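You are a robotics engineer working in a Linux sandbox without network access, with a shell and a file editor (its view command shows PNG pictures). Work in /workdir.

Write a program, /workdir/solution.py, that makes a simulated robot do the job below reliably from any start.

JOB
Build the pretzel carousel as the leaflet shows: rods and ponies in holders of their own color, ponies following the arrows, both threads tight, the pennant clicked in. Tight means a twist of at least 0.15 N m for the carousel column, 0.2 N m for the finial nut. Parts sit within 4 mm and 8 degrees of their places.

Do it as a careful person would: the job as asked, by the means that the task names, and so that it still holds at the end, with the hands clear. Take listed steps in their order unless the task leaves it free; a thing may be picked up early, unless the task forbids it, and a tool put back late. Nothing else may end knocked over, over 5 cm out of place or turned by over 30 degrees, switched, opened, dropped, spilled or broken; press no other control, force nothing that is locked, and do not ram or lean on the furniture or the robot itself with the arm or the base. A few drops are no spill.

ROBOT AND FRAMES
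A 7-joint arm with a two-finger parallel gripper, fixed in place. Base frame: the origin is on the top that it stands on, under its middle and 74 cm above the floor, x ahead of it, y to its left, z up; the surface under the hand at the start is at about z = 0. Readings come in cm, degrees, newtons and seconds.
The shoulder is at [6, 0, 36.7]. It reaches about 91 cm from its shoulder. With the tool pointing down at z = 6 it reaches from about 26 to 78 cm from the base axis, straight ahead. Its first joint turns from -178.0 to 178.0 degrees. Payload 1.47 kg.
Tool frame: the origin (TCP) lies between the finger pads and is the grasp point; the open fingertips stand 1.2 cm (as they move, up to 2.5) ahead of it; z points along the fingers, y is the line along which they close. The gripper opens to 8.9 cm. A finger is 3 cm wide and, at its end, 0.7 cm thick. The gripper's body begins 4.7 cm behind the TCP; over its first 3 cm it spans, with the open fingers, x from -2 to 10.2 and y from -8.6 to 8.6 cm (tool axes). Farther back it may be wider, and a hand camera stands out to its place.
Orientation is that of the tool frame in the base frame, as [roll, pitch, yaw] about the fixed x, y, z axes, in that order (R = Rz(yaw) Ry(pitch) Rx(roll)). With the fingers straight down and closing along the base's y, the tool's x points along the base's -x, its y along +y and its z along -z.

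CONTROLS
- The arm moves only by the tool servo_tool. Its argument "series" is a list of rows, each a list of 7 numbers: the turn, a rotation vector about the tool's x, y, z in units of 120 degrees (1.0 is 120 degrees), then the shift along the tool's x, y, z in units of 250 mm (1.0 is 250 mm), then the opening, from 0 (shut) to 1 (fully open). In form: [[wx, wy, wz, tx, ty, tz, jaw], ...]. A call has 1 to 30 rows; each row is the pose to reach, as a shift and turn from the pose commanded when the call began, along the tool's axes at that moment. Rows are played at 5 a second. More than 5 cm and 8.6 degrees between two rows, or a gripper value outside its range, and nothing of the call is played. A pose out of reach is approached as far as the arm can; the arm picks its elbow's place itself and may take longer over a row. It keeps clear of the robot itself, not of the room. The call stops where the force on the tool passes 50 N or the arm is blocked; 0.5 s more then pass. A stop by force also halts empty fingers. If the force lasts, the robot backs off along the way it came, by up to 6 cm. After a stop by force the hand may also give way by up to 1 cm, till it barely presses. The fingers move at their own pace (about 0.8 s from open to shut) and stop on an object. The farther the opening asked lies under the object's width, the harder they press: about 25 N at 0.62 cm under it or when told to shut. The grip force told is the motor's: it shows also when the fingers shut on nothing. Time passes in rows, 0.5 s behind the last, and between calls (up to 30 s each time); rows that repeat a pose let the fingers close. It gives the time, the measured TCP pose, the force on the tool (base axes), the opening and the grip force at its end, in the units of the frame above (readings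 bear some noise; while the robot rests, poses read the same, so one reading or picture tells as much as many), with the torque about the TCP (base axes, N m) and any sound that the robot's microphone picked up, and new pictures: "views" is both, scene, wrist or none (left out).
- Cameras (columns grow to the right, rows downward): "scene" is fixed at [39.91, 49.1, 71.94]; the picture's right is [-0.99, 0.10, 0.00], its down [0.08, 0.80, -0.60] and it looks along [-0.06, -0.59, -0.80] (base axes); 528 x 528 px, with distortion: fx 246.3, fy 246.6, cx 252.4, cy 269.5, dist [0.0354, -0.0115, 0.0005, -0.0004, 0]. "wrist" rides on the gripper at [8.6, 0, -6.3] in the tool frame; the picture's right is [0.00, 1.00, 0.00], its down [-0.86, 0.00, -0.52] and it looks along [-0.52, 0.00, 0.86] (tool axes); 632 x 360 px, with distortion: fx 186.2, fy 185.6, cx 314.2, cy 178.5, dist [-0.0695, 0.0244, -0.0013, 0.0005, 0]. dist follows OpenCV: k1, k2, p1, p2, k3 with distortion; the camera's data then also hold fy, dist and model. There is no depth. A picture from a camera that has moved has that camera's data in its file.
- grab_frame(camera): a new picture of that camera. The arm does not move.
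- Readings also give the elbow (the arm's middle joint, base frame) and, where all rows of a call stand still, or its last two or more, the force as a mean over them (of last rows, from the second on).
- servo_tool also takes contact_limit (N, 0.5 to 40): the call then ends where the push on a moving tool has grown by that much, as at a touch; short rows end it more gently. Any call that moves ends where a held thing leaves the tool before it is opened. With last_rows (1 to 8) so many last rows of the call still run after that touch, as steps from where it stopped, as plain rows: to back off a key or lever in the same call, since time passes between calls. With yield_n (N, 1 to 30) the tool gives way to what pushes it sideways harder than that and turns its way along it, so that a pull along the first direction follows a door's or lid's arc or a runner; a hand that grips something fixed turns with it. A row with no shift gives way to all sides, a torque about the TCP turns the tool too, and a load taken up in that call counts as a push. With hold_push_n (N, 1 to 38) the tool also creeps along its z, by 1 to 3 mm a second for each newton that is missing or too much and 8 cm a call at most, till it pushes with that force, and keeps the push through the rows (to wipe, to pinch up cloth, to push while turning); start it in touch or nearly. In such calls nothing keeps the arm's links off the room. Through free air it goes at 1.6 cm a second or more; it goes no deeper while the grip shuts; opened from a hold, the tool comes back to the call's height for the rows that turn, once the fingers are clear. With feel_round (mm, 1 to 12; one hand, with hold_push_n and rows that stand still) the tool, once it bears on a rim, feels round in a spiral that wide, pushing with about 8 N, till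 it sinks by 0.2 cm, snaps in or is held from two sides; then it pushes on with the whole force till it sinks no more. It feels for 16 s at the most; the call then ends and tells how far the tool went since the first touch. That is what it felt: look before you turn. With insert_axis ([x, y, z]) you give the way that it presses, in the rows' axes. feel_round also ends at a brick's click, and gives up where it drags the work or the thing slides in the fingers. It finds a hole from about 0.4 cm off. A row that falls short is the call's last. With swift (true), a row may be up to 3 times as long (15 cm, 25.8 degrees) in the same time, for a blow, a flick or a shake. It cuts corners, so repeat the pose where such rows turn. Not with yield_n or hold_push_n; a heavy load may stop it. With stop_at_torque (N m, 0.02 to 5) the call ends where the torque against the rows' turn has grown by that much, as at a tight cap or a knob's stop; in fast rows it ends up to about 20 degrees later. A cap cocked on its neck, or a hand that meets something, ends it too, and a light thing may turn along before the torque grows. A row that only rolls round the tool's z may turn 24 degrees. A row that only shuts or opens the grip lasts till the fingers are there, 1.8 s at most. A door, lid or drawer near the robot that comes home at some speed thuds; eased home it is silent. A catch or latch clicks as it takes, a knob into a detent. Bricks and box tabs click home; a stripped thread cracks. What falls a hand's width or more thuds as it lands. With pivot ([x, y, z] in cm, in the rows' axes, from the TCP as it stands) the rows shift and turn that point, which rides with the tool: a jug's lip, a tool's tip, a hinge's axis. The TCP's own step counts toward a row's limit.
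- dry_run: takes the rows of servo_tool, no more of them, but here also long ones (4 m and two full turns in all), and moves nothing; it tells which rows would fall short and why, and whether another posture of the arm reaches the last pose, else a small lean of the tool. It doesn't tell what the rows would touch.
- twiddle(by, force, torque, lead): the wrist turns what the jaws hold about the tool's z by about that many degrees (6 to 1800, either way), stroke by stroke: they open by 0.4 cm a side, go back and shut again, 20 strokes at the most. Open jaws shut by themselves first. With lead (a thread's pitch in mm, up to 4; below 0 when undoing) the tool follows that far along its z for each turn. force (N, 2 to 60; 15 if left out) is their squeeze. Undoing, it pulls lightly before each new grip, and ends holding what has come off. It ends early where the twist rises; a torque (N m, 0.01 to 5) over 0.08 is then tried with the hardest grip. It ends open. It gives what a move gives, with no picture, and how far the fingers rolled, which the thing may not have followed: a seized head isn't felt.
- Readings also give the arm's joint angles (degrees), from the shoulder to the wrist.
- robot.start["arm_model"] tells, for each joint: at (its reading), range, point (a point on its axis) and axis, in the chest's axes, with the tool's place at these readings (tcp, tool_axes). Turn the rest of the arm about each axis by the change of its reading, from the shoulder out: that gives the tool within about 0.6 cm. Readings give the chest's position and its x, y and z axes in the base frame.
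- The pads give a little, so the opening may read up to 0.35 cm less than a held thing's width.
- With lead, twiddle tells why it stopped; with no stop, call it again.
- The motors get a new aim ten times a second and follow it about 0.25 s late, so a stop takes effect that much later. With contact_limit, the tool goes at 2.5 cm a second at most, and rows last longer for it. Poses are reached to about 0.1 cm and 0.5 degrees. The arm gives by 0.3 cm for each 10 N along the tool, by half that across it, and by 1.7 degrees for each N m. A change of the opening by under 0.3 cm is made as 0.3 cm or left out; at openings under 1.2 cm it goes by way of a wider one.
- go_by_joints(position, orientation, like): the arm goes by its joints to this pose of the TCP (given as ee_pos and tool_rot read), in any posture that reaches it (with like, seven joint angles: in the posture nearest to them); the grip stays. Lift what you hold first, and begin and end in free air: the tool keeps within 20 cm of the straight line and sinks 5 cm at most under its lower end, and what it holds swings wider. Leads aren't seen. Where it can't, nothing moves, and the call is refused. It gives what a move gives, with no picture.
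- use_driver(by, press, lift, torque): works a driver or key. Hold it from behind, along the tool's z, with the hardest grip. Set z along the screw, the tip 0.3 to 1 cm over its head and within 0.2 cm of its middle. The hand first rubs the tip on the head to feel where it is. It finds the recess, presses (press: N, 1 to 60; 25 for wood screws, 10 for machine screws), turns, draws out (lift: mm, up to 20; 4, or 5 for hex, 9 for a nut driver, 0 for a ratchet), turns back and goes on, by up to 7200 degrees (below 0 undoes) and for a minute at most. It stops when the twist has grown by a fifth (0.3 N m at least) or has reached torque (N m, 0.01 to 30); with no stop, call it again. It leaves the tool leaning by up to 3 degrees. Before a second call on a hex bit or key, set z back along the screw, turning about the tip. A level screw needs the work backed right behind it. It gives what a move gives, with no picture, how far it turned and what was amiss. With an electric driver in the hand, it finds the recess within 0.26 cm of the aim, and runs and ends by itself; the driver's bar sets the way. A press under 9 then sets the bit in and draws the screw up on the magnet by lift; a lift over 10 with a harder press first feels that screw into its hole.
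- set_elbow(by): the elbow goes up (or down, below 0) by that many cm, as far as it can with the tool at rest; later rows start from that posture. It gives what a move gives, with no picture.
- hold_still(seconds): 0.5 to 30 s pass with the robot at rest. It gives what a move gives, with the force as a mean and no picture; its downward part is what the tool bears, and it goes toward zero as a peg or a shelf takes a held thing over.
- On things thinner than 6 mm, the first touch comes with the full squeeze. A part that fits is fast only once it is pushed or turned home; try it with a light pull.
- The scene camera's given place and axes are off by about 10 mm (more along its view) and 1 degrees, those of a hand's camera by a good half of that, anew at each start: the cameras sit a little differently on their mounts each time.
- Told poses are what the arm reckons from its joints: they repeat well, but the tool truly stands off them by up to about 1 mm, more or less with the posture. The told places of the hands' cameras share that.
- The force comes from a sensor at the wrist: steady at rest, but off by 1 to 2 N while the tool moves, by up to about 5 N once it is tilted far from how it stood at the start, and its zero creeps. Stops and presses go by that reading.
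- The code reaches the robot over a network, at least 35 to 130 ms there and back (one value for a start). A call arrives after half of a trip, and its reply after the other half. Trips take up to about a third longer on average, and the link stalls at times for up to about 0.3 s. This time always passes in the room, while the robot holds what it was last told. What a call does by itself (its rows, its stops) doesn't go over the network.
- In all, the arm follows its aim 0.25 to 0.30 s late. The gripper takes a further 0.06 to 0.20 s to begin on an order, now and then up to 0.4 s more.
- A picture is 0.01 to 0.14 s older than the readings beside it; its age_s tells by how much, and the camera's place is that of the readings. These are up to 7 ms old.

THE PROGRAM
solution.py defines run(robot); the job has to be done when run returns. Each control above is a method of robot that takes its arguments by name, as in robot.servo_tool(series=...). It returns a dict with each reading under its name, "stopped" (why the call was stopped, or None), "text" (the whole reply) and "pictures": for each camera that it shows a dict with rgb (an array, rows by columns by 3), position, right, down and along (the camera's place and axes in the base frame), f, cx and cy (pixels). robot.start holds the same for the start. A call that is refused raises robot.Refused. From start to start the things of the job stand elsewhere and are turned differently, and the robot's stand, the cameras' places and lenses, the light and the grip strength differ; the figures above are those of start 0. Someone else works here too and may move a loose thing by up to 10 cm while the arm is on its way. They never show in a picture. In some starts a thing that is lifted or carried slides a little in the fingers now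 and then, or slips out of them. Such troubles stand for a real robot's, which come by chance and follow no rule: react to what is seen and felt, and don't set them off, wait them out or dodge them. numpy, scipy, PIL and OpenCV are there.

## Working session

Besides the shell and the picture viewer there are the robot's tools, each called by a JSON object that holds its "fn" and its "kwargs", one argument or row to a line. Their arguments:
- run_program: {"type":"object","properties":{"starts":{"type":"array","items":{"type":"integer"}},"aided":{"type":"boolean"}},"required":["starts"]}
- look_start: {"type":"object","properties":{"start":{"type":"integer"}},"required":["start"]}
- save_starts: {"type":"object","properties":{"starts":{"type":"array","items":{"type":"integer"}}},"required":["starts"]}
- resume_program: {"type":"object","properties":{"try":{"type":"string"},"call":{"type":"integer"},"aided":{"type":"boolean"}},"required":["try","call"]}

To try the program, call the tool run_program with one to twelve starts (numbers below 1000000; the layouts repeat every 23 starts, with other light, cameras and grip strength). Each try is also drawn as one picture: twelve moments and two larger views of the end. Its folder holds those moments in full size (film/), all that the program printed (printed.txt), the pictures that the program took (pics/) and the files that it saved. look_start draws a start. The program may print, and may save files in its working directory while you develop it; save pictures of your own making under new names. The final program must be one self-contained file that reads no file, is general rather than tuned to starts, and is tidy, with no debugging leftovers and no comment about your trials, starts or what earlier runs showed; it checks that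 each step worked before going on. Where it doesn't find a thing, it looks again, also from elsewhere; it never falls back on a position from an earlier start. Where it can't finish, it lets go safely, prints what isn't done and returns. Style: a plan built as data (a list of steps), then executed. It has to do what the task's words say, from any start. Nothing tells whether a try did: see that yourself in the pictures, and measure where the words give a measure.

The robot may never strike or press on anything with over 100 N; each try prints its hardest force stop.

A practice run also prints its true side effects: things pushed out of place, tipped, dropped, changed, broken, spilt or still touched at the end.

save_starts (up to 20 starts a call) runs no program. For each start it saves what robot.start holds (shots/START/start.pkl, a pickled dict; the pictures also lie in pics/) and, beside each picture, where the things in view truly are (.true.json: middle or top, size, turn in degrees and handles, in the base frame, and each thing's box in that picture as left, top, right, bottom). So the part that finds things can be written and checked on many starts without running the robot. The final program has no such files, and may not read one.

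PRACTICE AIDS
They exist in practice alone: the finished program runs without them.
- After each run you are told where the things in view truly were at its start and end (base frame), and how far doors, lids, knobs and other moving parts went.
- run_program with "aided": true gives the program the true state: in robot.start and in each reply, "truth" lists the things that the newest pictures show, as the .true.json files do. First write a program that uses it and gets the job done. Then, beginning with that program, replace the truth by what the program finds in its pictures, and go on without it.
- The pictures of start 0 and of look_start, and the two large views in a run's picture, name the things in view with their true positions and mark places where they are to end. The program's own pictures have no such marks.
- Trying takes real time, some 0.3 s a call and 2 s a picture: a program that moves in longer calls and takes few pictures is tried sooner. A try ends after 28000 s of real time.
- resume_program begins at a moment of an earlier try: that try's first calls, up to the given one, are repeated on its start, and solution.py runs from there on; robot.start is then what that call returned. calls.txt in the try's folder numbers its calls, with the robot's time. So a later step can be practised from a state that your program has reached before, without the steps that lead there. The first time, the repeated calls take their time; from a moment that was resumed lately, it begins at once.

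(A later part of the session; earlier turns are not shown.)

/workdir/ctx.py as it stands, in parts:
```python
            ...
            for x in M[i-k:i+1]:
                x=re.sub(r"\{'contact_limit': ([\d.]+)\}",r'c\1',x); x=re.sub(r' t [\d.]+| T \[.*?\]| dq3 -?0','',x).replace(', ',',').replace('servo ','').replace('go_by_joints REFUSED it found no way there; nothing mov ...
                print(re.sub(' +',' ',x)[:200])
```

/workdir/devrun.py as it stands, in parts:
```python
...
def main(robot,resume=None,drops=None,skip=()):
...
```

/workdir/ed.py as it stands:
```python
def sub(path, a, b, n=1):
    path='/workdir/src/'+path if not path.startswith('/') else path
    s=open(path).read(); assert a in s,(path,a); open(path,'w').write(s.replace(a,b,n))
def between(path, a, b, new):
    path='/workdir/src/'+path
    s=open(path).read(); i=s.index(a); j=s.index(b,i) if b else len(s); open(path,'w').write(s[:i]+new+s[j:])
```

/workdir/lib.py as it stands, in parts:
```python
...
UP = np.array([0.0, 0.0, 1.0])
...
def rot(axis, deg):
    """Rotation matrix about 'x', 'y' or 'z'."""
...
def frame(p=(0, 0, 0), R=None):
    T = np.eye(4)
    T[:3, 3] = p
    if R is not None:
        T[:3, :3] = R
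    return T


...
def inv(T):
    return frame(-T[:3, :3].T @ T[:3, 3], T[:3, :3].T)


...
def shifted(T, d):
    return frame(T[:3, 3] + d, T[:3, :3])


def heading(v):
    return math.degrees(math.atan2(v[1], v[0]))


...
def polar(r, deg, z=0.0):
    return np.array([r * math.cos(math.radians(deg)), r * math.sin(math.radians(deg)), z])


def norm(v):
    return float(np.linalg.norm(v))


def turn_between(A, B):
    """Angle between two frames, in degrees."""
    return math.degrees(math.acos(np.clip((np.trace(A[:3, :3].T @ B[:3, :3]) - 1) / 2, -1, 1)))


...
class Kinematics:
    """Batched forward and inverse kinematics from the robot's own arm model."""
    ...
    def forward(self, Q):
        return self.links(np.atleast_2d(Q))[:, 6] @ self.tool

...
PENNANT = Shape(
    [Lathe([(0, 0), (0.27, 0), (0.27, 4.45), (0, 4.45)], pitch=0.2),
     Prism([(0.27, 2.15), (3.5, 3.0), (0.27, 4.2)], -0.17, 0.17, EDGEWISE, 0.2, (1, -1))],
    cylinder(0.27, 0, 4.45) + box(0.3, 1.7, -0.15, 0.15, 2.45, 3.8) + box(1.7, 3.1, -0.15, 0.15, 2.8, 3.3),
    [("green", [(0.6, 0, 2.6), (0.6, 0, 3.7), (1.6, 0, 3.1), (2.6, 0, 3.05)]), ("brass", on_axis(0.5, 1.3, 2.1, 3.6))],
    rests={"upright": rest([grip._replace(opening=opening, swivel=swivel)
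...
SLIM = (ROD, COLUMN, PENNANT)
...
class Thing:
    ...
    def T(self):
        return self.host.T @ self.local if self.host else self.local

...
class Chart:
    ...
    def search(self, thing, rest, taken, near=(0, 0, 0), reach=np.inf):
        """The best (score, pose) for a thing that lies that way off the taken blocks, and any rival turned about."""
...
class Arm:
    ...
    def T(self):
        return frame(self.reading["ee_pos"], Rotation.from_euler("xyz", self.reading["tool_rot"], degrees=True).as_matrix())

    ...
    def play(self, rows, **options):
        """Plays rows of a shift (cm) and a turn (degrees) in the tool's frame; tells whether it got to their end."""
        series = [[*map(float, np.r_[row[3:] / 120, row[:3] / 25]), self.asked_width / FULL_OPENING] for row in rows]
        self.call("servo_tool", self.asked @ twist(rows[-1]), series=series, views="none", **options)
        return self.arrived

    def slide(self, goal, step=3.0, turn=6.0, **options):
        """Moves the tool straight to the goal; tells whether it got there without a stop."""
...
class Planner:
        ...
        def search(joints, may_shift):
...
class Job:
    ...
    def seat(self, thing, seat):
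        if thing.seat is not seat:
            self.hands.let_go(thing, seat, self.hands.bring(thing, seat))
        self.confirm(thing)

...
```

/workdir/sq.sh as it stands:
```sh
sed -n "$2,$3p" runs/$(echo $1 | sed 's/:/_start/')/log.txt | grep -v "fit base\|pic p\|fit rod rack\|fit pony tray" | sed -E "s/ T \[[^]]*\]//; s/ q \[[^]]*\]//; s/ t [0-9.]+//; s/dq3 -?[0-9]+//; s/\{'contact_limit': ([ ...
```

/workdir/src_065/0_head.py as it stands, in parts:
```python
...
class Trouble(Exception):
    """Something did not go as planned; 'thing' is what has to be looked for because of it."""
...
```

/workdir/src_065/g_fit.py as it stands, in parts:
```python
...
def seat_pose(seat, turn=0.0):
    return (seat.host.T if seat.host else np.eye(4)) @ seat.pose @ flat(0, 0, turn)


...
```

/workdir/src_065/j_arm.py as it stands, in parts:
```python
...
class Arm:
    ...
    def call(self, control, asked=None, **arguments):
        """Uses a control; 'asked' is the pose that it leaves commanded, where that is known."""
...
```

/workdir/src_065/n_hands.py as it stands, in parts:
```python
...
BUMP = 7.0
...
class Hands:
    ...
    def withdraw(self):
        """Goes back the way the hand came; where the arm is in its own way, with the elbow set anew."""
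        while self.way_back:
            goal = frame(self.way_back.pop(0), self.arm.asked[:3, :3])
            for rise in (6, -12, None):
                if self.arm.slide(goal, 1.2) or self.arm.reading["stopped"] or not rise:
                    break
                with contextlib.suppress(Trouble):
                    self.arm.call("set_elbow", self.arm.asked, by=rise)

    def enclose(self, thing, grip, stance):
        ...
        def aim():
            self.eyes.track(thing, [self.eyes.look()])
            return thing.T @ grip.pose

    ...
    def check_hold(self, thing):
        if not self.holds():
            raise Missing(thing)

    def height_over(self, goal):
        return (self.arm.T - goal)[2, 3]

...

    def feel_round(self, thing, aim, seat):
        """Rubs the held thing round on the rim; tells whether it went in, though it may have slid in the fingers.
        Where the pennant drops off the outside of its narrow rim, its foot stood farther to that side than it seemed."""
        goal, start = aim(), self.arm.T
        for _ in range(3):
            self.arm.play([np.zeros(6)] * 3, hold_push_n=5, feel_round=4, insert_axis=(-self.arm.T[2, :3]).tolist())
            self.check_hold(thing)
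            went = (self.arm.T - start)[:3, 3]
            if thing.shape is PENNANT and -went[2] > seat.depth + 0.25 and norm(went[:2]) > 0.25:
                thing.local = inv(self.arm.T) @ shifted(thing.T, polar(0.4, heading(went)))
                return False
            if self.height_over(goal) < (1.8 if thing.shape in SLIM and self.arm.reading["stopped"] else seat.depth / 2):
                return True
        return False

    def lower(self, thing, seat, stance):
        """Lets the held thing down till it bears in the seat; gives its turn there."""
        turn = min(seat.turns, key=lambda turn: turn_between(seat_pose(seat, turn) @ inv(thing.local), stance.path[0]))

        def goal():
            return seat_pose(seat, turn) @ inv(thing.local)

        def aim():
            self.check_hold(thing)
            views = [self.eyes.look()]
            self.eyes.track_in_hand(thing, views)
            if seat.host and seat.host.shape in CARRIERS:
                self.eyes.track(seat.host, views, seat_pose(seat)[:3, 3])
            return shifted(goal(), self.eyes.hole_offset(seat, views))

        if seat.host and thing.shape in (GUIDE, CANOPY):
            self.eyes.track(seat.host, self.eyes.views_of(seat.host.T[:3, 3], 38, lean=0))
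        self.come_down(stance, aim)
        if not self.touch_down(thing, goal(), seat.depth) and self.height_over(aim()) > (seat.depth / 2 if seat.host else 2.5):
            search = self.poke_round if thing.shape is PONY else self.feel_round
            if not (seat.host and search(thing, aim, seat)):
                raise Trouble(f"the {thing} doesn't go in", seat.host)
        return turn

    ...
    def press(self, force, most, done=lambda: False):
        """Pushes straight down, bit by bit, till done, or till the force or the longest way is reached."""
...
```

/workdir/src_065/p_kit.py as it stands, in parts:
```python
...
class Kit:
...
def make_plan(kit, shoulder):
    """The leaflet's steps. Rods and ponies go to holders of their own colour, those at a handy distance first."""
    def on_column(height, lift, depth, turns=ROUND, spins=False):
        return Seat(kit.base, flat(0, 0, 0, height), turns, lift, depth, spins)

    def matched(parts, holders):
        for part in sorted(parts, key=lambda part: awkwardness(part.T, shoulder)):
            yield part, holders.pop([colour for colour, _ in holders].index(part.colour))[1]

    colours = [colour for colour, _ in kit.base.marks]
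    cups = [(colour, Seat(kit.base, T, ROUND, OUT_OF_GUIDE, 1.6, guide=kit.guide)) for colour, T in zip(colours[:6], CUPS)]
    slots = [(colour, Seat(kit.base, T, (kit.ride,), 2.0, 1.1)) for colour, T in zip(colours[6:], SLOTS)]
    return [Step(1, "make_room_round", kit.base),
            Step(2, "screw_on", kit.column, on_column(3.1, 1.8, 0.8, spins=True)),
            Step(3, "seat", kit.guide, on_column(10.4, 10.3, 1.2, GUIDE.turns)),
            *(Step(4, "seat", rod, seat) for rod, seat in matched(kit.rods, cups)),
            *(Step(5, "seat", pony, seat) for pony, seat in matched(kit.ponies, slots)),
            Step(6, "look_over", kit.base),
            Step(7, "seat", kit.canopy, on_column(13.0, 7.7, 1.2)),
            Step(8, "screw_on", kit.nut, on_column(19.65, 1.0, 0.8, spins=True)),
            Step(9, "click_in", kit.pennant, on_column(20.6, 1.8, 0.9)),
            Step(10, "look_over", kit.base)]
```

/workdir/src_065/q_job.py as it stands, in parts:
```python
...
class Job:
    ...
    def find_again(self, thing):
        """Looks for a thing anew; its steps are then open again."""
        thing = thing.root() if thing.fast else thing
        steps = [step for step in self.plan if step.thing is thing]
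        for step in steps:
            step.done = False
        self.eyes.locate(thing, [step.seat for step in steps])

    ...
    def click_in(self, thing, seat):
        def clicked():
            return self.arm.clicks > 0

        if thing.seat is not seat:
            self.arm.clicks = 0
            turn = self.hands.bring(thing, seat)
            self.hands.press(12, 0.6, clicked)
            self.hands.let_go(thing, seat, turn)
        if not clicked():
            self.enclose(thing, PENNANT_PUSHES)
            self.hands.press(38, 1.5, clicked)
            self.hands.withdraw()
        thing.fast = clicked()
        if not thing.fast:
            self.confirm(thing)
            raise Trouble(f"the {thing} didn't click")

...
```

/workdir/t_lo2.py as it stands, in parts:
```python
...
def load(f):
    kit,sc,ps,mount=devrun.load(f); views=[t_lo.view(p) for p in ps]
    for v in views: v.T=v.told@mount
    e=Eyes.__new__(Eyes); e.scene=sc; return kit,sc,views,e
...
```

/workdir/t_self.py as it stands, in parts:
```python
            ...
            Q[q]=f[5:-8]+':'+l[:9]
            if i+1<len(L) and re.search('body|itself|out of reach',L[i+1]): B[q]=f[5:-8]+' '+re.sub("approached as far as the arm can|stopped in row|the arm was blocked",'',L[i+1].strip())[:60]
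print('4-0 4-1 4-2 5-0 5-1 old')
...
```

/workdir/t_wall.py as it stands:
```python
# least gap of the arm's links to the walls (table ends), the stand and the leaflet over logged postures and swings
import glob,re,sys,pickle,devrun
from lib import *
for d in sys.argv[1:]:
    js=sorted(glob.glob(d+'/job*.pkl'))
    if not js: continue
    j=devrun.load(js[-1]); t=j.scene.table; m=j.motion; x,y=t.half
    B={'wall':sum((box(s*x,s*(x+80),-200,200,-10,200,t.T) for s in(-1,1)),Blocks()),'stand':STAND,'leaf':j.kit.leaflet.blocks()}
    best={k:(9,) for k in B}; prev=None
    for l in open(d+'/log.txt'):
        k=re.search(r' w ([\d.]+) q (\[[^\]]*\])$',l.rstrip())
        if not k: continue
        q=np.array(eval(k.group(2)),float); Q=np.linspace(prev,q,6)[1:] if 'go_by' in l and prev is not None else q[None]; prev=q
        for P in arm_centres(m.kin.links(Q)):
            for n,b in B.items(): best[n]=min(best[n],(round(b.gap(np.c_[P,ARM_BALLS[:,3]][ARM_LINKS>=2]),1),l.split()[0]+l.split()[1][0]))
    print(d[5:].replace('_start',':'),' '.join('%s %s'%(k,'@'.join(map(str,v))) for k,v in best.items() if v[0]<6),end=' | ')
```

View /workdir/v/a.png

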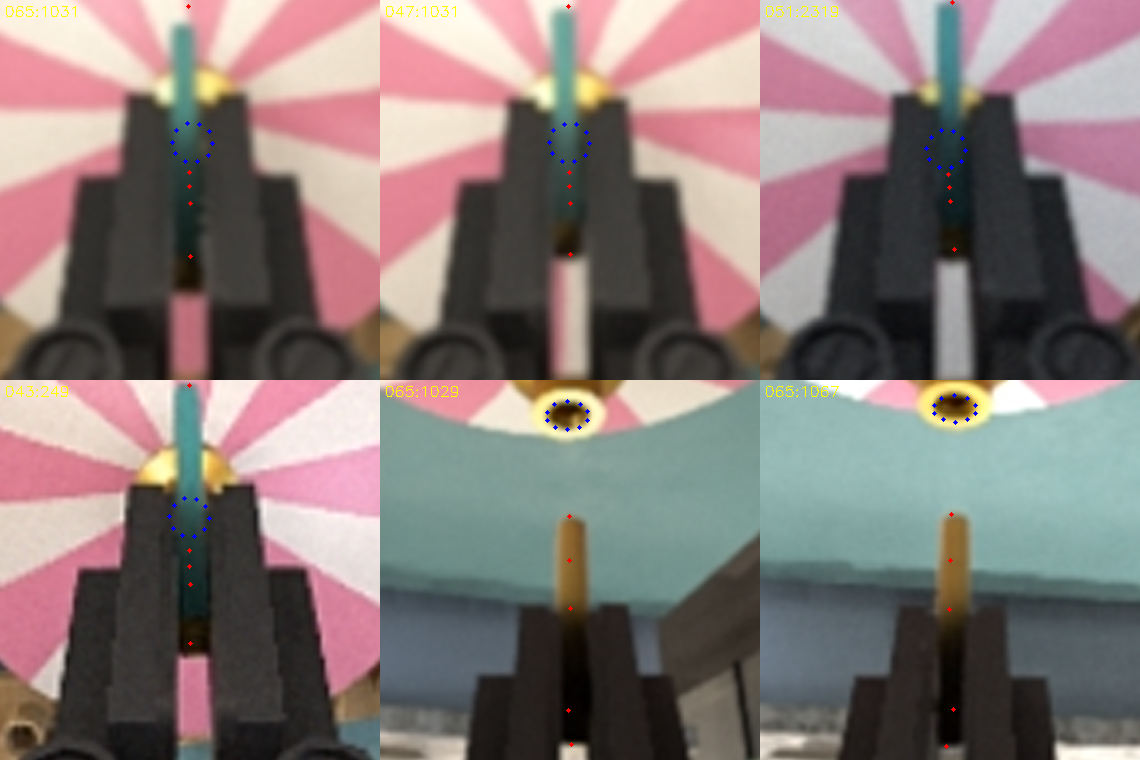

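```bash
cd /workdir && cat > e1.py <<'E'
from ed import sub, between
sub('p_kit.py','on_column(20.6, 1.8, 0.9)','on_column(20.6, 1.8, 0.6)')
between('n_hands.py','    def feel_round(','    def lower(','''    def rock(self, thing, angle):
        """Eases the held thing a little and tips it about its foot, in the plane of the pads."""
        foot = frame(thing.T[:3, 3], self.arm.T[:3, :3])
        tipped = foot @ frame(R=rot("y", angle)) @ inv(foot) @ self.arm.T
        self.arm.slide(shifted(tipped, 0.1 * UP), turn=2, contact_limit=BUMP)

    def feel_round(self, thing, aim, seat):
        """Rubs the held thing round on the rim; tells whether it went in, though it may have slid in the fingers.
        The pennant may stand askew between the pads and jam, so it is also tried tipped both ways. Where it drops off
        the outside of its narrow rim, its foot stood farther to that side than it seemed."""
        goal, start = aim(), self.arm.T
        for angle in (0, 5, -10):
            if angle and thing.shape is PENNANT:
                self.rock(thing, angle)
            before = self.arm.T
            self.arm.play([np.zeros(6)] * 3, hold_push_n=5, feel_round=4, insert_axis=(-self.arm.T[2, :3]).tolist())
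            self.check_hold(thing)
            went, too_low = (self.arm.T - before)[:2, 3], self.height_over(start) < -1.15 or self.height_over(goal) < -0.5
            if thing.shape is PENNANT and too_low and norm(went) > 0.25:
                thing.local = inv(self.arm.T) @ shifted(thing.T, polar(0.4, heading(went)))
                return False
            if self.height_over(goal) < (1.8 if thing.shape in SLIM and self.arm.reading["stopped"] else seat.depth / 2):
                return True
        return False

''')
E
python3 e1.py; sh mk.sh; grep -n "^SLIM" lib.py; ls runs/065_start1031/job05*.pkl; cat > solution.py <<'E'
import sys; sys.path.insert(0,'/workdir')
import devrun
def run(robot): devrun.main(robot,resume='/workdir/runs/065_start1031/job0580.pkl')
E
sed -n 578,582p runs/065_start1031/calls.txt | cut -c1-120; grep -n "^580 " runs/065_start1031/log.txt | cut -c1-100
```

```text
867:SLIM = (ROD, COLUMN, PENNANT)
runs/065_start1031/job0508.pkl
runs/065_start1031/job0542.pkl
runs/065_start1031/job0580.pkl
578 1304.6 s servo_tool
579 1305.8 s servo_tool
580 1307.3 s servo_tool
581 1314.5 s servo_tool
582 1316.5 s go_by_joints
1360:580 servo  n4 d3.58 dq3 -0 t 1307.3 [32.22, 35.72, 26.94] [179.5, -0.4, 170.6] F [-0.4, -0.1, 0
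```

{"fn": "resume_program", "kwargs": {
  "try": "065_start1031",
  "call": 580,
  "aided": true
}}

```text
start 1031: the program ran to its end; ended at 1605 s after 187 calls; force stops 0; side effects: none; picture: runs/066_start1031/film.png
truly, at the start (base frame, cm): carousel base middle [32.3, 36.0, 2.1], turned -86.0 degrees; rod guide middle [34.8, 56.5, 1.0], turned -165.0 degrees; pink pretzel rod middle [20.9, 21.8, 7.4], turned 87.0 degrees; white pretzel rod middle [32.3, 21.2, 7.4], turned 87.0 degrees; pink pretzel rod middle [24.7, 21.6, 7.4], turned 87.0 degrees; white pretzel rod middle [36.1, 21.0, 7.4], turned 87.0 degrees; pink pretzel rod middle [28.5, 21.4, 7.4], turned 87.0 degrees; white pretzel rod middle [39.9, 20.8, 7.4], turned 87.0 degrees; blue pony middle [28.3, 1.9, 4.0], turned -54.0 degrees; yellow pony middle [33.1, 5.4, 4.0], turned -54.0 degrees; purple pony middle [37.9, 9.0, 4.0], turned -54.0 degrees; blue pony middle [33.3, -5.1, 4.0], turned -54.0 degrees; yellow pony middle [38.2, -1.5, 4.0], turned -54.0 degrees; purple pony middle [43.0, 2.0, 4.0], turned -54.0 degrees; striped canopy middle [33.2, 77.6, 2.9], turned 54.0 degrees; carousel column middle [14.8, 33.2, 1.1], turned 4.0 degrees
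truly, at the end (base frame, cm): carousel base middle [32.3, 36.0, 2.1], turned -86.0 degrees; white pretzel rod middle [30.5, 32.4, 8.8], turned 49.0 degrees; pink pretzel rod middle [28.3, 35.7, 8.8], turned -146.0 degrees; white pretzel rod middle [30.0, 39.3, 8.8], turned 118.0 degrees; blue pony middle [32.7, 28.6, 5.6], turned 4.0 degrees; blue pony middle [31.8, 43.4, 5.6], turned -176.0 degrees; yellow pony middle [25.7, 39.2, 5.6], turned -117.0 degrees; purple pony middle [26.1, 31.8, 5.6], turned -56.0 degrees; striped canopy middle [32.3, 35.9, 15.9], turned 59.0 degrees; finial nut middle [32.3, 36.0, 20.2], turned 162.0 degrees; pennant middle [32.2, 37.6, 22.7], turned 94.0 degrees; rod holder middle [28.5, 21.3, 1.5], turned -93.0 degrees; peg block middle [20.0, 51.5, 1.2], turned -90.0 degrees; leaflet middle [55.5, 38.5, 13.3], turned -93.0 degrees; pony board middle [35.8, 1.8, 1.1], turned -54.0 degrees
prepared
click in the pennant: the pennant doesn't go in
done: make room round the base
done: look over the base
click in the pennant: the pennant doesn't go in
done: make room round the base
done: look over the base
done: click in the pennant
done: look over the base
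```

```bash
cd /workdir && cp lib.py solution.py; grep -v "pic p\|go_by\|fit .*pony\|fit pennant" runs/066_start1031/log.txt | sed -E "s/ T \[[^]]*\]//; s/ t [0-9.]+//; s/dq3 -?[0-9]+//; s/\{'contact_limit': ([0-9.]+)\}/c\1/; s/\{'hold_push[^}]*\}/FEEL/; s/, /,/g; s/ +/ /g; s/ q \[.*//; s/servo //; s/stopped in row//" | cut -c1-120 | sed -n 9,112p
```

```text
 fit base n117 m0.95 [0.03 0.05 0.02] [0. 0. 0.] | err [-0.07 -0.07] z0 0.0/0.0 tilt 0 dyaw -0.1
596 c7.0 n2 d0.66 [32.13,35.61,29.08] [-179.9,-30.3,78.8] F [-0.4,0.1,0.6] w 0.59
 fit base n110 m0.95 [-0. 0.04 -0. ] [ 0. 0. -0.] | err [-0.07 -0.03] z0 -0.0/0.0 tilt 0 dyaw -0.1
598 c7.0 n2 d1.70 [32.11,35.59,27.36] [-179.9,-30.3,78.8] F [-0.2,0.0,0.7] w 0.59
599 c3.0 n13 d2.80 [32.19,35.65,26.07] [180.0,-30.3,78.8] F [-0.4,-0.3,1.4] w 0.59
 [' 8: TOUCH']
600 c4.0 n17 d1.53 [32.19,35.66,26.06] [180.0,-30.3,78.8] F [-0.2,-0.1,1.4] w 0.59
 [' 4: TOUCH']
 fit base n98 m0.96 [-0. -0.03 -0.02] [ 0. -0. -0.] | err [-0.07 -0.07] z0 -0.0/0.0 tilt 0 dyaw -0.1
 fit base n99 m0.97 [ 0.01 0.01 -0.02] [-0. -0. -0.] | err [-0.06 -0.06] z0 -0.0/0.0 tilt 0 dyaw -0.1
603 FEEL n3 d0.00 [32.36,35.45,24.74] [-179.9,-30.0,78.8] F [-0.5,-0.4,1.0] w 0.52
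 ['the tool went since the first touch: [0.16,-0.21,-1.34]',' 3: it sank and bears again,or is held from two sides']
## click in the pennant: the pennant doesn't go in [58s]
604 n4 d2.62 [32.24,35.68,27.39] [-179.9,-30.0,78.8] F [-0.1,-0.1,0.3] w 0.52
605 n3 d2.36 [32.18,35.56,29.74] [-179.9,-30.0,78.8] F [-0.2,-0.2,0.5] w 0.52
 locate base 3 conv 0.64 tilt 0 | at [32.3,36.0,2.1] err [-0.07 -0.12 0.01] tilt 0
 locate base 3 conv 0.64 tilt 0 | at [32.3,36.0,2.1] err [-0.07 -0.12 0.01] tilt 0
## done: make room round the base [88s]
 fit base n1332 m0.61 [ 0. 0.04 -0.06] [-0. -0. 0.] | err [-0.07 -0.08] z0 -0.1/0.0 tilt 0 dyaw 0.4
## done: look over the base [147s]
 fit base n114 m0.97 [ 0.08 -0.09 -0.01] [-0. 0. 0.] | err [ 0. -0.17] z0 -0.0/0.0 tilt 0 dyaw 0.4
638 c7.0 n2 d0.71 [32.45,36.07,28.97] [-180.0,-30.0,-40.5] F [-0.4,0.0,0.2] w 0.52
 fit base n104 m1.00 [-0.02 0.01 0.01] [0. 0. 0.] | err [-0.02 -0.16] z0 0.0/0.0 tilt 0 dyaw 0.4
640 c7.0 n2 d1.70 [32.43,36.07,27.33] [-180.0,-30.0,-40.4] F [-0.2,-0.1,0.1] w 0.52
641 c3.0 n13 d2.80 [32.45,36.14,26.01] [-180.0,-30.0,-40.4] F [-0.5,-0.5,1.0] w 0.52
 [' 8: TOUCH']
642 c4.0 n16 d1.47 [32.45,36.15,26.01] [-180.0,-30.0,-40.4] F [-0.4,-0.5,0.9] w 0.52
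 [' 4: TOUCH']
 fit base n99 m1.00 [ 0.01 -0.03 -0.02] [0. 0. 0.] | err [-0.01 -0.19] z0 -0.0/0.0 tilt 0 dyaw 0.4
 fit base n99 m0.99 [-0. 0. -0.01] [-0. 0. 0.] | err [-0.01 -0.18] z0 -0.0/0.0 tilt 0 dyaw 0.4
645 FEEL n3 d0.00 [32.52,36.58,24.74] [-179.2,-29.6,-41.2] F [0.2,0.4,1.0] w 0.52
 ['the tool went since the first touch: [0.06,0.4,-1.27]',' 3: it sank and bears again,or is held from two sides']
## click in the pennant: the pennant doesn't go in [184s]
646 n4 d2.64 [32.36,36.1,27.36] [-179.3,-29.6,-41.1] F [-0.2,-0.1,0.0] w 0.52
647 n4 d2.40 [32.35,36.22,29.69] [-179.3,-29.6,-41.1] F [-0.5,-0.3,0.0] w 0.52
 locate base 3 conv 0.65 tilt 0 | at [32.3,36.0,2.1] err [-0.07 -0.13 0.01] tilt 0
 locate base 3 conv 0.65 tilt 0 | at [32.3,36.0,2.1] err [-0.07 -0.13 0.01] tilt 0
## done: make room round the base [211s]
 fit base n1334 m0.62 [ 0.01 0.04 -0.05] [-0. -0. 0.8] | err [-0.06 -0.09] z0 -0.1/0.0 tilt 0 dyaw 0.5
## done: look over the base [270s]
 fit rod rack n33 m1.00 [0.06 0.01 0. ] [ 0. 0. -0.4] 
681 c7.0 n5 d10.30 [16.57,21.86,9.69] [-179.9,-30.0,-138.0] F [-0.6,-0.4,0.2] w 0.52
 fit rod rack n14 m1.00 [0. 0.01 0. ] [ 0. 0. -0.4] 
683 c7.0 n2 d1.70 [16.64,21.89,7.95] [-179.9,-30.0,-138.0] F [-0.7,-0.3,0.4] w 0.52
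684 c3.0 n13 d2.80 [16.61,21.89,6.91] [-179.9,-29.9,-138.0] F [-0.6,-0.1,0.1] w 0.52
 [' 7: TOUCH']
685 c4.0 n18 d1.69 [16.6,21.87,6.91] [-179.9,-30.0,-138.0] F [-0.5,-0.3,0.5] w 0.52
 [' 2: TOUCH']
 fit rod rack n9 m0.89 [-0. -0. -0.] [ 0. 0. -0.4] 
 fit rod rack n9 m0.89 [-0. -0. -0.] [ 0. 0. -0.4] 
688 FEEL n3 d0.00 [16.35,21.68,5.95] [-179.9,-30.1,-138.0] F [-0.7,-0.4,0.7] w 0.52
 ['the tool went since the first touch: [-0.22,-0.2,-0.96]',' 3: it sank and bears again,or is held from two sides']
689 n1 d0.00 [16.34,21.68,5.95] [-179.9,-30.1,-138.0] F [-0.9,-0.1,0.2] w 4.61
690 n3 d2.09 [16.61,21.87,8.0] [-179.9,-30.1,-138.0] F [-0.8,-0.5,0.0] w 4.61
691 n11 d12.00 [16.58,21.88,20.0] [180.0,-30.1,-138.0] F [-0.6,-0.4,0.3] w 4.61
692 n1 d0.00 [16.58,21.88,19.98] [-179.9,-30.1,-138.0] F [-0.7,-0.4,0.2] w 3.4
698 c7.0 n5 d10.30 [16.9,21.93,9.52] [-179.9,15.1,7.6] F [-0.4,-0.3,0.5] w 3.4
700 c7.0 n2 d1.70 [17.05,21.91,7.81] [-179.9,15.1,7.6] F [-0.8,-0.5,0.3] w 3.4
701 c4.0 n6 d1.80 [17.08,21.95,6.08] [-179.9,15.1,7.6] F [-0.6,-0.4,-0.1] w 3.4
702 n1 d0.00 [17.07,21.93,6.07] [-179.9,15.1,7.6] F [-0.7,-0.4,0.0] w 0.59
703 n3 d1.80 [17.07,21.92,7.84] [-179.9,15.1,7.6] F [-0.5,-0.5,0.0] w 0.59
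704 n12 d12.00 [16.87,21.9,19.85] [-179.9,15.1,7.6] F [-0.7,-0.4,-0.4] w 0.59
 fit base n239 m0.88 [ 0. 0.04 -0.11] [-0. 0. -0.] | err [-0.05 -0.05] z0 -0.1/0.0 tilt 0 dyaw 0.5
707 c7.0 n2 d0.68 [32.28,35.74,28.85] [-179.9,15.2,-85.4] F [-0.6,-0.2,-0.1] w 0.59
 fit base n239 m0.82 [ 0. -0.01 -0.09] [-0. 0. -0.] | err [-0.05 -0.06] z0 -0.1/0.0 tilt 0 dyaw 0.5
709 c7.0 n2 d1.70 [32.31,35.74,27.2] [-179.9,15.2,-85.4] F [-0.4,-0.1,0.3] w 0.59
710 c3.0 n13 d2.80 [32.23,35.78,25.46] [-179.8,15.4,-85.4] F [-0.5,-0.3,-0.1] w 0.59
 [' 10: TOUCH']
711 n2 d0.10 [32.34,35.77,25.45] [179.9,15.2,-85.5] F [-0.6,-0.1,1.9] w 0.59
712 n2 d0.10 [32.32,35.76,25.44] [179.9,15.2,-85.5] F [-0.6,0.1,2.4] w 0.59
713 n2 d0.10 [32.33,35.72,25.39] [180.0,15.3,-85.5] F [-0.5,0.1,4.1] w 0.59
714 n2 d0.10 [32.35,35.75,25.38] [179.9,15.3,-85.4] F [-1.7,-1.1,6.3] w 0.59
715 n2 d0.10 [32.35,35.74,25.38] [180.0,15.3,-85.4] F [-1.6,-0.6,7.8] w 0.59
716 n2 d0.10 [32.36,35.75,25.38] [180.0,15.3,-85.4] F [-2.3,-1.1,9.6] w 0.59
717 n2 d0.10 [32.36,35.76,25.37] [180.0,15.3,-85.4] F [-3.0,-1.8,11.4] w 0.59
718 n2 d0.10 [32.36,35.77,25.37] [180.0,15.3,-85.4] F [-3.8,-2.5,13.3] w 0.59
719 n1 d0.00 [32.33,35.73,25.38] [180.0,15.3,-85.4] F [-0.5,-0.3,0.4] w 3.4
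720 n3 d2.12 [32.19,35.72,26.8] [180.0,15.4,-85.4] F [-0.5,-0.3,0.0] w 3.4
721 set_e {'by': 6} [32.18,35.71,26.78] [180.0,15.3,-85.4] F [-0.4,-0.4,0.0] w 3.4
 ['out of reach,approached as far as the arm can: row 1']
722 n2 d0.41 [32.25,35.83,27.22] [179.7,15.0,-85.5] F [-0.6,-0.6,-0.1] w 3.4
723 n3 d2.38 [32.23,35.81,29.57] [179.8,15.0,-85.5] F [-0.3,-0.5,-0.2] w 3.4
724 n1 d0.00 [32.23,35.81,29.56] [179.8,15.0,-85.5] F [-0.5,-0.5,-0.1] w 0.0
727 c7.0 n2 d0.73 [32.31,35.74,31.47] [-180.0,0.0,-69.5] F [-0.2,-0.4,0.0] w 0.0
729 c7.0 n2 d1.70 [32.4,35.68,29.7] [180.0,0.0,-68.9] F [-0.3,-0.4,0.5] w 0.0
730 c4.0 n6 d1.80 [32.39,35.63,27.89] [179.9,0.0,-69.0] F [-0.6,-0.3,0.2] w 0.0
731 n2 d0.10 [32.39,35.67,27.79] [180.0,0.0,-69.0] F [-0.7,-0.4,0.1] w 0.0
732 n2 d0.10 [32.39,35.65,27.7] [180.0,0.0,-69.0] F [-0.6,-0.3,0.0] w 0.0
733 n2 d0.10 [32.39,35.67,27.6] [180.0,0.0,-69.0] F [-0.6,-0.4,0.0] w 0.0
734 n2 d0.10 [32.39,35.65,27.5] [180.0,0.0,-69.0] F [-0.6,-0.5,0.1] w 0.0
735 n2 d0.10 [32.4,35.66,27.45] [180.0,0.0,-69.0] F [-0.3,-0.2,1.3] w 0.0
736 n2 d0.10 [32.42,35.67,27.45] [180.0,0.0,-69.0] F [-0.3,-0.5,2.8] w 0.0
737 n2 d0.10 [32.43,35.69,27.45] [180.0,0.1,-69.0] F [-0.7,-0.9,4.3] w 0.0
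738 n2 d0.10 [32.43,35.69,27.44] [-179.9,0.1,-69.0] F [-0.6,-0.5,5.5] w 0.0
739 n2 d0.10 [32.44,35.72,27.43] [-179.9,0.1,-68.9] F [-1.4,-1.5,7.6] w 0.0
740 n2 d0.10 [32.44,35.72,27.42] [-179.8,0.2,-68.9] F [-1.7,-2.0,9.2] w 0.0
741 n2 d0.10 [32.45,35.73,27.4] [-179.8,0.2,-68.9] F [-2.3,-2.8,11.0] w 0.0
742 n2 d0.10 [32.46,35.75,27.39] [-179.8,0.2,-68.9] F [-2.7,-3.2,12.6] w 0.0
743 n2 d0.10 [32.51,35.81,27.35] [-179.7,0.2,-68.9] F [-2.3,-2.7,13.1] w 0.0
744 n2 d0.10 [32.51,35.81,27.34] [-179.7,0.3,-68.9] F [-2.1,-2.4,13.7] w 0.0
745 n2 d0.10 [32.53,35.82,27.28] [-179.6,0.3,-68.9] F [-2.1,-2.5,14.5] w 0.0
 ['heard: snap']
746 n4 d2.82 [32.36,35.61,29.27] [-180.0,0.0,-69.0] F [-0.5,-0.7,-0.1] w 0.0
747 set_e {'by': 6} [32.36,35.62,29.26] [-180.0,0.0,-69.0] F [-0.5,-0.7,-0.1] w 0.0
```

```bash
cd /workdir && cat > e1.py <<'E'
from ed import sub, between
sub('q_job.py','''            self.hands.press(12, 0.6, clicked)
''','''            self.hands.press(12, 0.6, clicked)
            if not clicked() and (thing.T - seat_pose(seat))[2, 3] < -0.55:
                raise Trouble(f"the {thing} has missed its hole", seat.host)
''')
sub('q_job.py','''        """Looks for a thing anew; its steps are then open again."""''','''        """Looks for a thing anew; the steps that handle it are then open again."""''')
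sub('q_job.py','if step.thing is thing]','if step.thing is thing and step.skill != "look_over"]')
sub('n_hands.py','''            for rise in (6, -12, None):
                if self.arm.slide(goal, 1.2) or self.arm.reading["stopped"] or not rise:
                    break
                with contextlib.suppress(Trouble):
                    self.arm.call("set_elbow", self.arm.asked, by=rise)
''','''            for rise in (0, 0, 6, -12):
                if rise:
                    with contextlib.suppress(Trouble):
                        self.arm.call("set_elbow", self.arm.asked, by=rise)
                if self.arm.slide(goal, 1.2) or self.arm.reading["stopped"]:
                    break
''')
E
python3 e1.py; sh mk.sh; python3 t_wall.py runs/065_*; echo; for d in runs/065_*; do echo $d $(grep -o "go_by  dq [0-9]*" $d/log.txt | awk '{print $3}' | sort -rn | head -6); done; grep -h -B1 -A2 REFUSED runs/065_start{1029,1034}/log.txt | grep "go_by" | sed -E "s/ T \[[^]]*\]//; s/ F \[[^]]*\]//; s/ t [0-9.]+//; s/it found no way there; nothing moved//; s/'orientation.*//; s/, /,/g; s/ +/ /g" | cut -c1-170 | head -24
```

```text
065:1029 stand 2.7@263g | 065:1031 wall 4.7@947g stand 2.3@850g leaf 4.3@916g | 065:1034 wall 4.8@748g stand 2.9@629g leaf 3.9@737s | 065:1066 stand 2.4@541g | 065:1067 stand 2.9@12g | 065:2318 stand 2.4@231g | 
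runs/065_start1029 16 15 14 13 12 10
runs/065_start1031 26 16 14 14 14 14
runs/065_start1034 72 28 21 18 16 15
runs/065_start1066 10 6 6 5 5 4
runs/065_start1067 13 8 8 7 7 6
runs/065_start2318 22 22 12 12 11 11
323 go_by_joints REFUSED {'position': [41.1,-33.8,22.7],
324 go_by dq 1 like(19.6,19.8,-88.9,143.1,-103.8,-24.4,-78.4) [31.18,-33.56,20.08] [-179.0,28.1,126.1] w 5.26 q [19,20,-88,143,-105,-24,-77]
325 go_by dq 3 like(23.1,10.7,-76.0,140.3,-87.4,-5.2,-76.4) [41.08,-33.86,22.66] [175.5,37.1,114.9] w 5.26 q [21,10,-74,140,-90,-5,-75]
363 go_by_joints REFUSED {'position': [35.6,-17.6,12.1],
364 go_by dq 2 like(8.7,11.2,-60.5,162.4,-65.5,-12.0,-69.7) [32.03,-21.01,10.97] [167.4,11.1,85.0] w 5.26 q [6,10,-58,162,-65,-11,-71]
365 go_by dq 6 like(7.9,3.6,-47.8,163.6,-47.2,-3.2,-34.7) [35.64,-17.62,12.07] [163.9,-2.0,42.9] w 5.26 q [14,4,-53,164,-42,-4,-38]
540 go_by_joints REFUSED {'position': [38.5,-37.5,23.1],
541 go_by dq 1 like(17.3,22.3,-89.6,142.9,-101.6,-25.9,-75.0) [29.77,-35.13,20.35] [179.1,28.8,118.2] w 5.26 q [17,22,-89,143,-103,-25,-74]
542 go_by dq 1 like(19.0,13.5,-76.9,139.2,-85.0,-6.3,-67.0) [38.45,-37.49,23.04] [169.0,36.7,97.8] w 5.26 q [18,12,-76,140,-84,-5,-68]
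595 go_by dq 2 like(20.7,9.5,-83.3,142.0,-83.9,-22.9,-85.4) [40.34,-33.8,25.79] [161.1,36.0,111.4] w 5.26 q [20,7,-82,142,-83,-21,-87]
595 go_by_joints REFUSED {'position': [52.5,-29.3,36.2],
596 go_by dq 1 like(22.6,-1.3,-73.3,140.3,-65.4,-11.4,-88.7) [47.46,-32.66,31.0] [147.3,34.5,96.5] w 5.23 q [22,-1,-72,140,-65,-11,-89]
597 go_by dq 1 like(25.4,-9.8,-64.6,138.2,-47.5,-1.9,-90.3) [52.54,-29.36,36.23] [137.3,24.9,85.9] w 5.23 q [26,-10,-66,138,-46,-2,-92]
677 go_by_joints REFUSED {'position': [35.4,-34.8,20.2],
678 go_by dq 1 like(15.8,21.0,-89.7,145.0,-103.7,-28.3,-65.1) [28.45,-33.13,19.32] [171.8,24.8,106.4] w 5.26 q [16,20,-90,145,-105,-27,-65]
679 go_by dq 1 like(15.4,13.3,-77.5,144.3,-86.3,-12.9,-50.2) [35.37,-34.84,20.2] [157.8,24.6,77.7] w 5.26 q [14,12,-76,144,-86,-12,-51]
679 go_by_joints REFUSED {'position': [43.6,-29.5,23.7],
680 go_by dq 2 like(14.4,5.1,-64.6,143.7,-68.9,2.7,-35.8) [40.35,-33.77,21.95] [149.1,14.5,51.3] w 5.26 q [13,5,-63,144,-69,3,-36]
681 go_by dq 3 like(14.6,-2.0,-53.0,142.9,-51.6,17.7,-20.6) [43.59,-29.47,23.69] [150.6,1.3,28.3] w 5.26 q [18,-2,-56,143,-52,18,-20]
467 go_by dq 1 like(0.6,-15.9,-10.6,116.1,-101.7,-63.5,-79.4) [44.82,17.43,63.28] [129.3,69.6,-176.7] w 5.25 q [1,-16,-11,116,-102,-63,-78]
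467 go_by_joints REFUSED {'position': [61.8,7.1,60.5],
468 go_by dq 1 like(0.7,-13.9,-9.7,120.4,-82.1,-44.9,-57.1) [54.48,14.25,64.44] [95.7,38.0,129.7] w 5.25 q [1,-14,-10,120,-82,-45,-58]
469 go_by dq 1 like(0.1,-11.8,-8.5,125.3,-61.8,-26.4,-35.8) [61.75,7.1,60.44] [98.9,-1.0,105.3] w 5.25 q [1,-12,-10,126,-61,-26,-36]
469 go_by_joints REFUSED {'position': [61.2,-5.4,38.8],
```

```bash
cd /workdir && head -2 t_refu*.py | cut -c1-160; grep -h -B2 -A2 "go_by  dq \(72\|28\) " runs/065_start1034/log.txt | sed -E "s/ T \[[^]]*\]//; s/ F \[[^]]*\]//; s/it found no way there; nothing moved//; s/, /,/g; s/ +/ /g" | cut -c1-190; cat t_refu4.py
```

```text
==> t_refu.py <==
import glob,re,sys,pickle
from lib import *

==> t_refu2.py <==
import pickle
from lib import *

==> t_refu3.py <==
import pickle
from lib import *

==> t_refu4.py <==
import pickle
import numpy as np
529 servo n12 d13.18 dq3 0 t 1079.7 [21.49,-28.64,20.26] [-178.8,13.9,-35.1] w 6.49 q [-62,-6,3,144,-5,55,-20]
530 servo n1 d0.00 dq3 0 t 1081.7 [21.49,-28.63,20.25] [-178.8,14.0,-35.1] w 6.49 q [-62,-6,3,144,-5,55,-20]
531 go_by dq 28 like(-31.2,0.3,-26.8,144.4,-21.5,34.8,-61.0) t 1083.8 [24.56,-35.34,18.27] [175.1,11.3,20.1] w 6.49 q [-60,0,2,144,-22,35,-61]
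532 go_by dq 15 like(-42.5,-2.9,-13.1,134.9,-55.7,35.9,-72.4) t 1088.2 [28.39,-44.69,29.14] [169.9,36.2,56.8] w 6.49 q [-58,-3,2,135,-55,35,-73]
533 go_by dq 1 like(-25.2,-6.0,-27.6,125.3,-89.9,37.1,-83.8) t 1089.7 [33.25,-51.02,43.45] [-158.3,62.7,111.1] w 6.49 q [-27,-6,-26,125,-90,37,-84]
--
630 pic p131
 locate pony tray 3 conv 0.77 tilt 0 
631 go_by dq 72 like(-58.7,-0.7,1.2,138.1,-6.6,62.7,-18.2) t 1250.0 [20.56,-22.25,24.18] [-179.1,-3.3,28.4] w 4.87 q [-60,-35,0,163,4,53,-90]
 ['heard: thud','stopped: the held thing left the tool']
## seat the blue pony: the arm was stopped on its way: the held thing left the tool; the commanded pose is now the measured one [1384s]
import pickle
import numpy as np
np.set_printoptions(linewidth=200,suppress=True)
rows,F,names=pickle.load(open('refu.pkl','rb')); R=[r for r in rows if not r[0] and abs(r[4][1])>6]
dq=np.array([r[6] for r in R]); D=np.array([np.abs(r[4]-r[3]) for r in R]); L=D[:,:6].max(1)
for a,b in zip((0,15,30,45,60,90),(15,30,45,60,90,400)):
    k=(L>=a)&(L<b); print(a,b,k.sum(),np.percentile(dq[k],[50,90,99,99.9,100]).round(0))
for i in np.argsort(-dq)[:22]: r=R[i]; print(r[6],r[1][:3],r[1][9:],r[2],r[3].astype(int),r[4].astype(int),r[5])
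print('calls/try now',len(rows)/len({r[1] for r in rows}), 'with cap 45:',sum(np.ceil(max(np.abs(r[4]-r[3])[:6].max(),1)/45) for r in rows if not r[0])/len({r[1] for r in rows}))
```

```bash
cd /workdir && cat > t_refu5.py <<'E'
import glob,re,pickle,sys
from lib import *
np.set_printoptions(linewidth=200,suppress=True)
R=[]
for d in sys.argv[1:]:
    K=Kinematics(pickle.load(open(d+'/start.pkl','rb'))); q=None; w=0
    for l in open(d+'/log.txt'):
        like=None
        if 'REFUSED' in l: like=np.array(eval(re.search(r"'like': (\[.*?\])",l).group(1))); ref=1
        elif 'like(' in l: like=np.array(eval(re.search(r"like\((.*?)\)",l).group(1))); ref=0
        if like is not None and q is not None:
            T=K.forward(np.linspace(q,like,21)); up=T[0,2,:3]; tilt=np.degrees(np.arccos(np.clip(T[:,2,:3]@up,-1,1))); t2=np.degrees(np.arccos(np.clip(T[:,2,:3]@T[-1,2,:3],-1,1)))
            P=T[:,:3,3]; R.append((ref,w,tilt.max()-tilt[-1],tilt[-1],(tilt+t2).max()-tilt[-1],min(P[0,2],P[-1,2])-P[:,2].min(),np.linalg.norm(P-np.linspace(P[0],P[-1],21),axis=1).max(),norm(P[0]-P[-1]),turn_between(T[0],T[-1]),*q,*like))
        k=re.search(r' w ([\d.]+) q (\[[^\]]*\])$',l.rstrip())
        if k: q=np.array(eval(k.group(2)),float); w=float(k.group(1))
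R=np.array(R); print('w over tiltend detour sink astray dist turn | q | like')
for r in R[R[:,0]==1]: print(r[1:9].round(0).astype(int),r[9:16].astype(int),r[16:].round().astype(int))
A=R[R[:,0]==0]; print(len(A),np.percentile(A[:,2:9],[50,90,99,100],axis=0).round(0))
k=(R[:,14]<-15)&(R[:,21]-R[:,14]>20); print('q6 rising from below -15:',k.sum(),'refused',R[k,0].sum())
E
python3 t_refu5.py runs/065_*
```

```text
w over tiltend detour sink astray dist turn | q | like
[ 5  0 22  1  0  3 21 25] [  16   29 -102  146 -120  -44  -80] [ 23  11 -76 140 -87  -5 -76]
[ 5  0 23  3  0  1 10 88] [   9   19  -73  161  -84  -21 -105] [  8   4 -48 164 -47  -3 -35]
[ 5  0 23  2  0  2 20 37] [  16   31 -102  146 -118  -46  -83] [ 19  14 -77 139 -85  -6 -67]
[ 5  0 23  1  0  1 16 26] [ 20   7 -82 142 -83 -21 -87] [ 25 -10 -65 138 -48  -2 -90]
[ 5  0 23  2  1  2 16 50] [  16   29 -102  146 -121  -44  -80] [ 15  13 -78 144 -86 -13 -50]
[ 5  0 24  2  0  2 10 53] [ 14  12 -76 144 -86 -12 -51] [ 15  -2 -53 143 -52  18 -21]
[ 5  0 26  2  0  3 18 68] [  77   12  -52  116 -105  -58  -70] [ 70  13 -37 114 -68 -16 -42]
[ 5  0 38  2  0  3 12 72] [ 69  12 -36 114 -68 -15 -43] [ 60  13 -19 112 -32  28 -14]
[ 5  0 41  2  0  2 17 42] [  11    5  -36  146 -114  -32   61] [ 20  -6 -27 142 -76   3   6]
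[ 5  0 72  2  0  3 20 89] [   1  -16  -11  116 -102  -63  -78] [  0 -12  -8 125 -62 -26 -36]
[ 5  0 71  3  0  4 24 93] [  1 -12 -10 126 -61 -26 -36] [  0  -8  -6 135 -22  11   8]
[ 5  0 34  3  0  2 21 45] [ 12  16 -83 126 -90 -15 -88] [ 16   3 -71 109 -55  17 -82]
[ 5  0 19  4  0  3 10 41] [10 36 17 86 60 26 81] [  6  25  36 102 104 -11  77]
[ 5  0 50  3  0  3 16 84] [ 42  30 -29  95 -65   9   8] [  57   22  -44  107 -107  -19  -30]
[ 5  0 31  1  0  3 17 67] [-153   26   69  135  127  -30   44] [-126    6   51  138   93   -4   32]
[ 5  0 23  1  0  1 10 26] [-68   6   1 162  42   0 137] [-38   6 -12 154  80 -20 100]
[ 5  0 20  1  0  2 16 27] [ 19  14 -99 143 -93 -19 -78] [ 25  -3 -83 133 -63   6 -76]
1179 [[  0.  13.   0.   0.   1.  14.  40.]
 [  0.  36.   4.   0.   3.  27. 101.]
 [  6.  61.  15.   1.   5.  37. 159.]
 [ 12.  95.  37.   1.  12.  61. 180.]]
q6 rising from below -15: 34 refused 9.0
```

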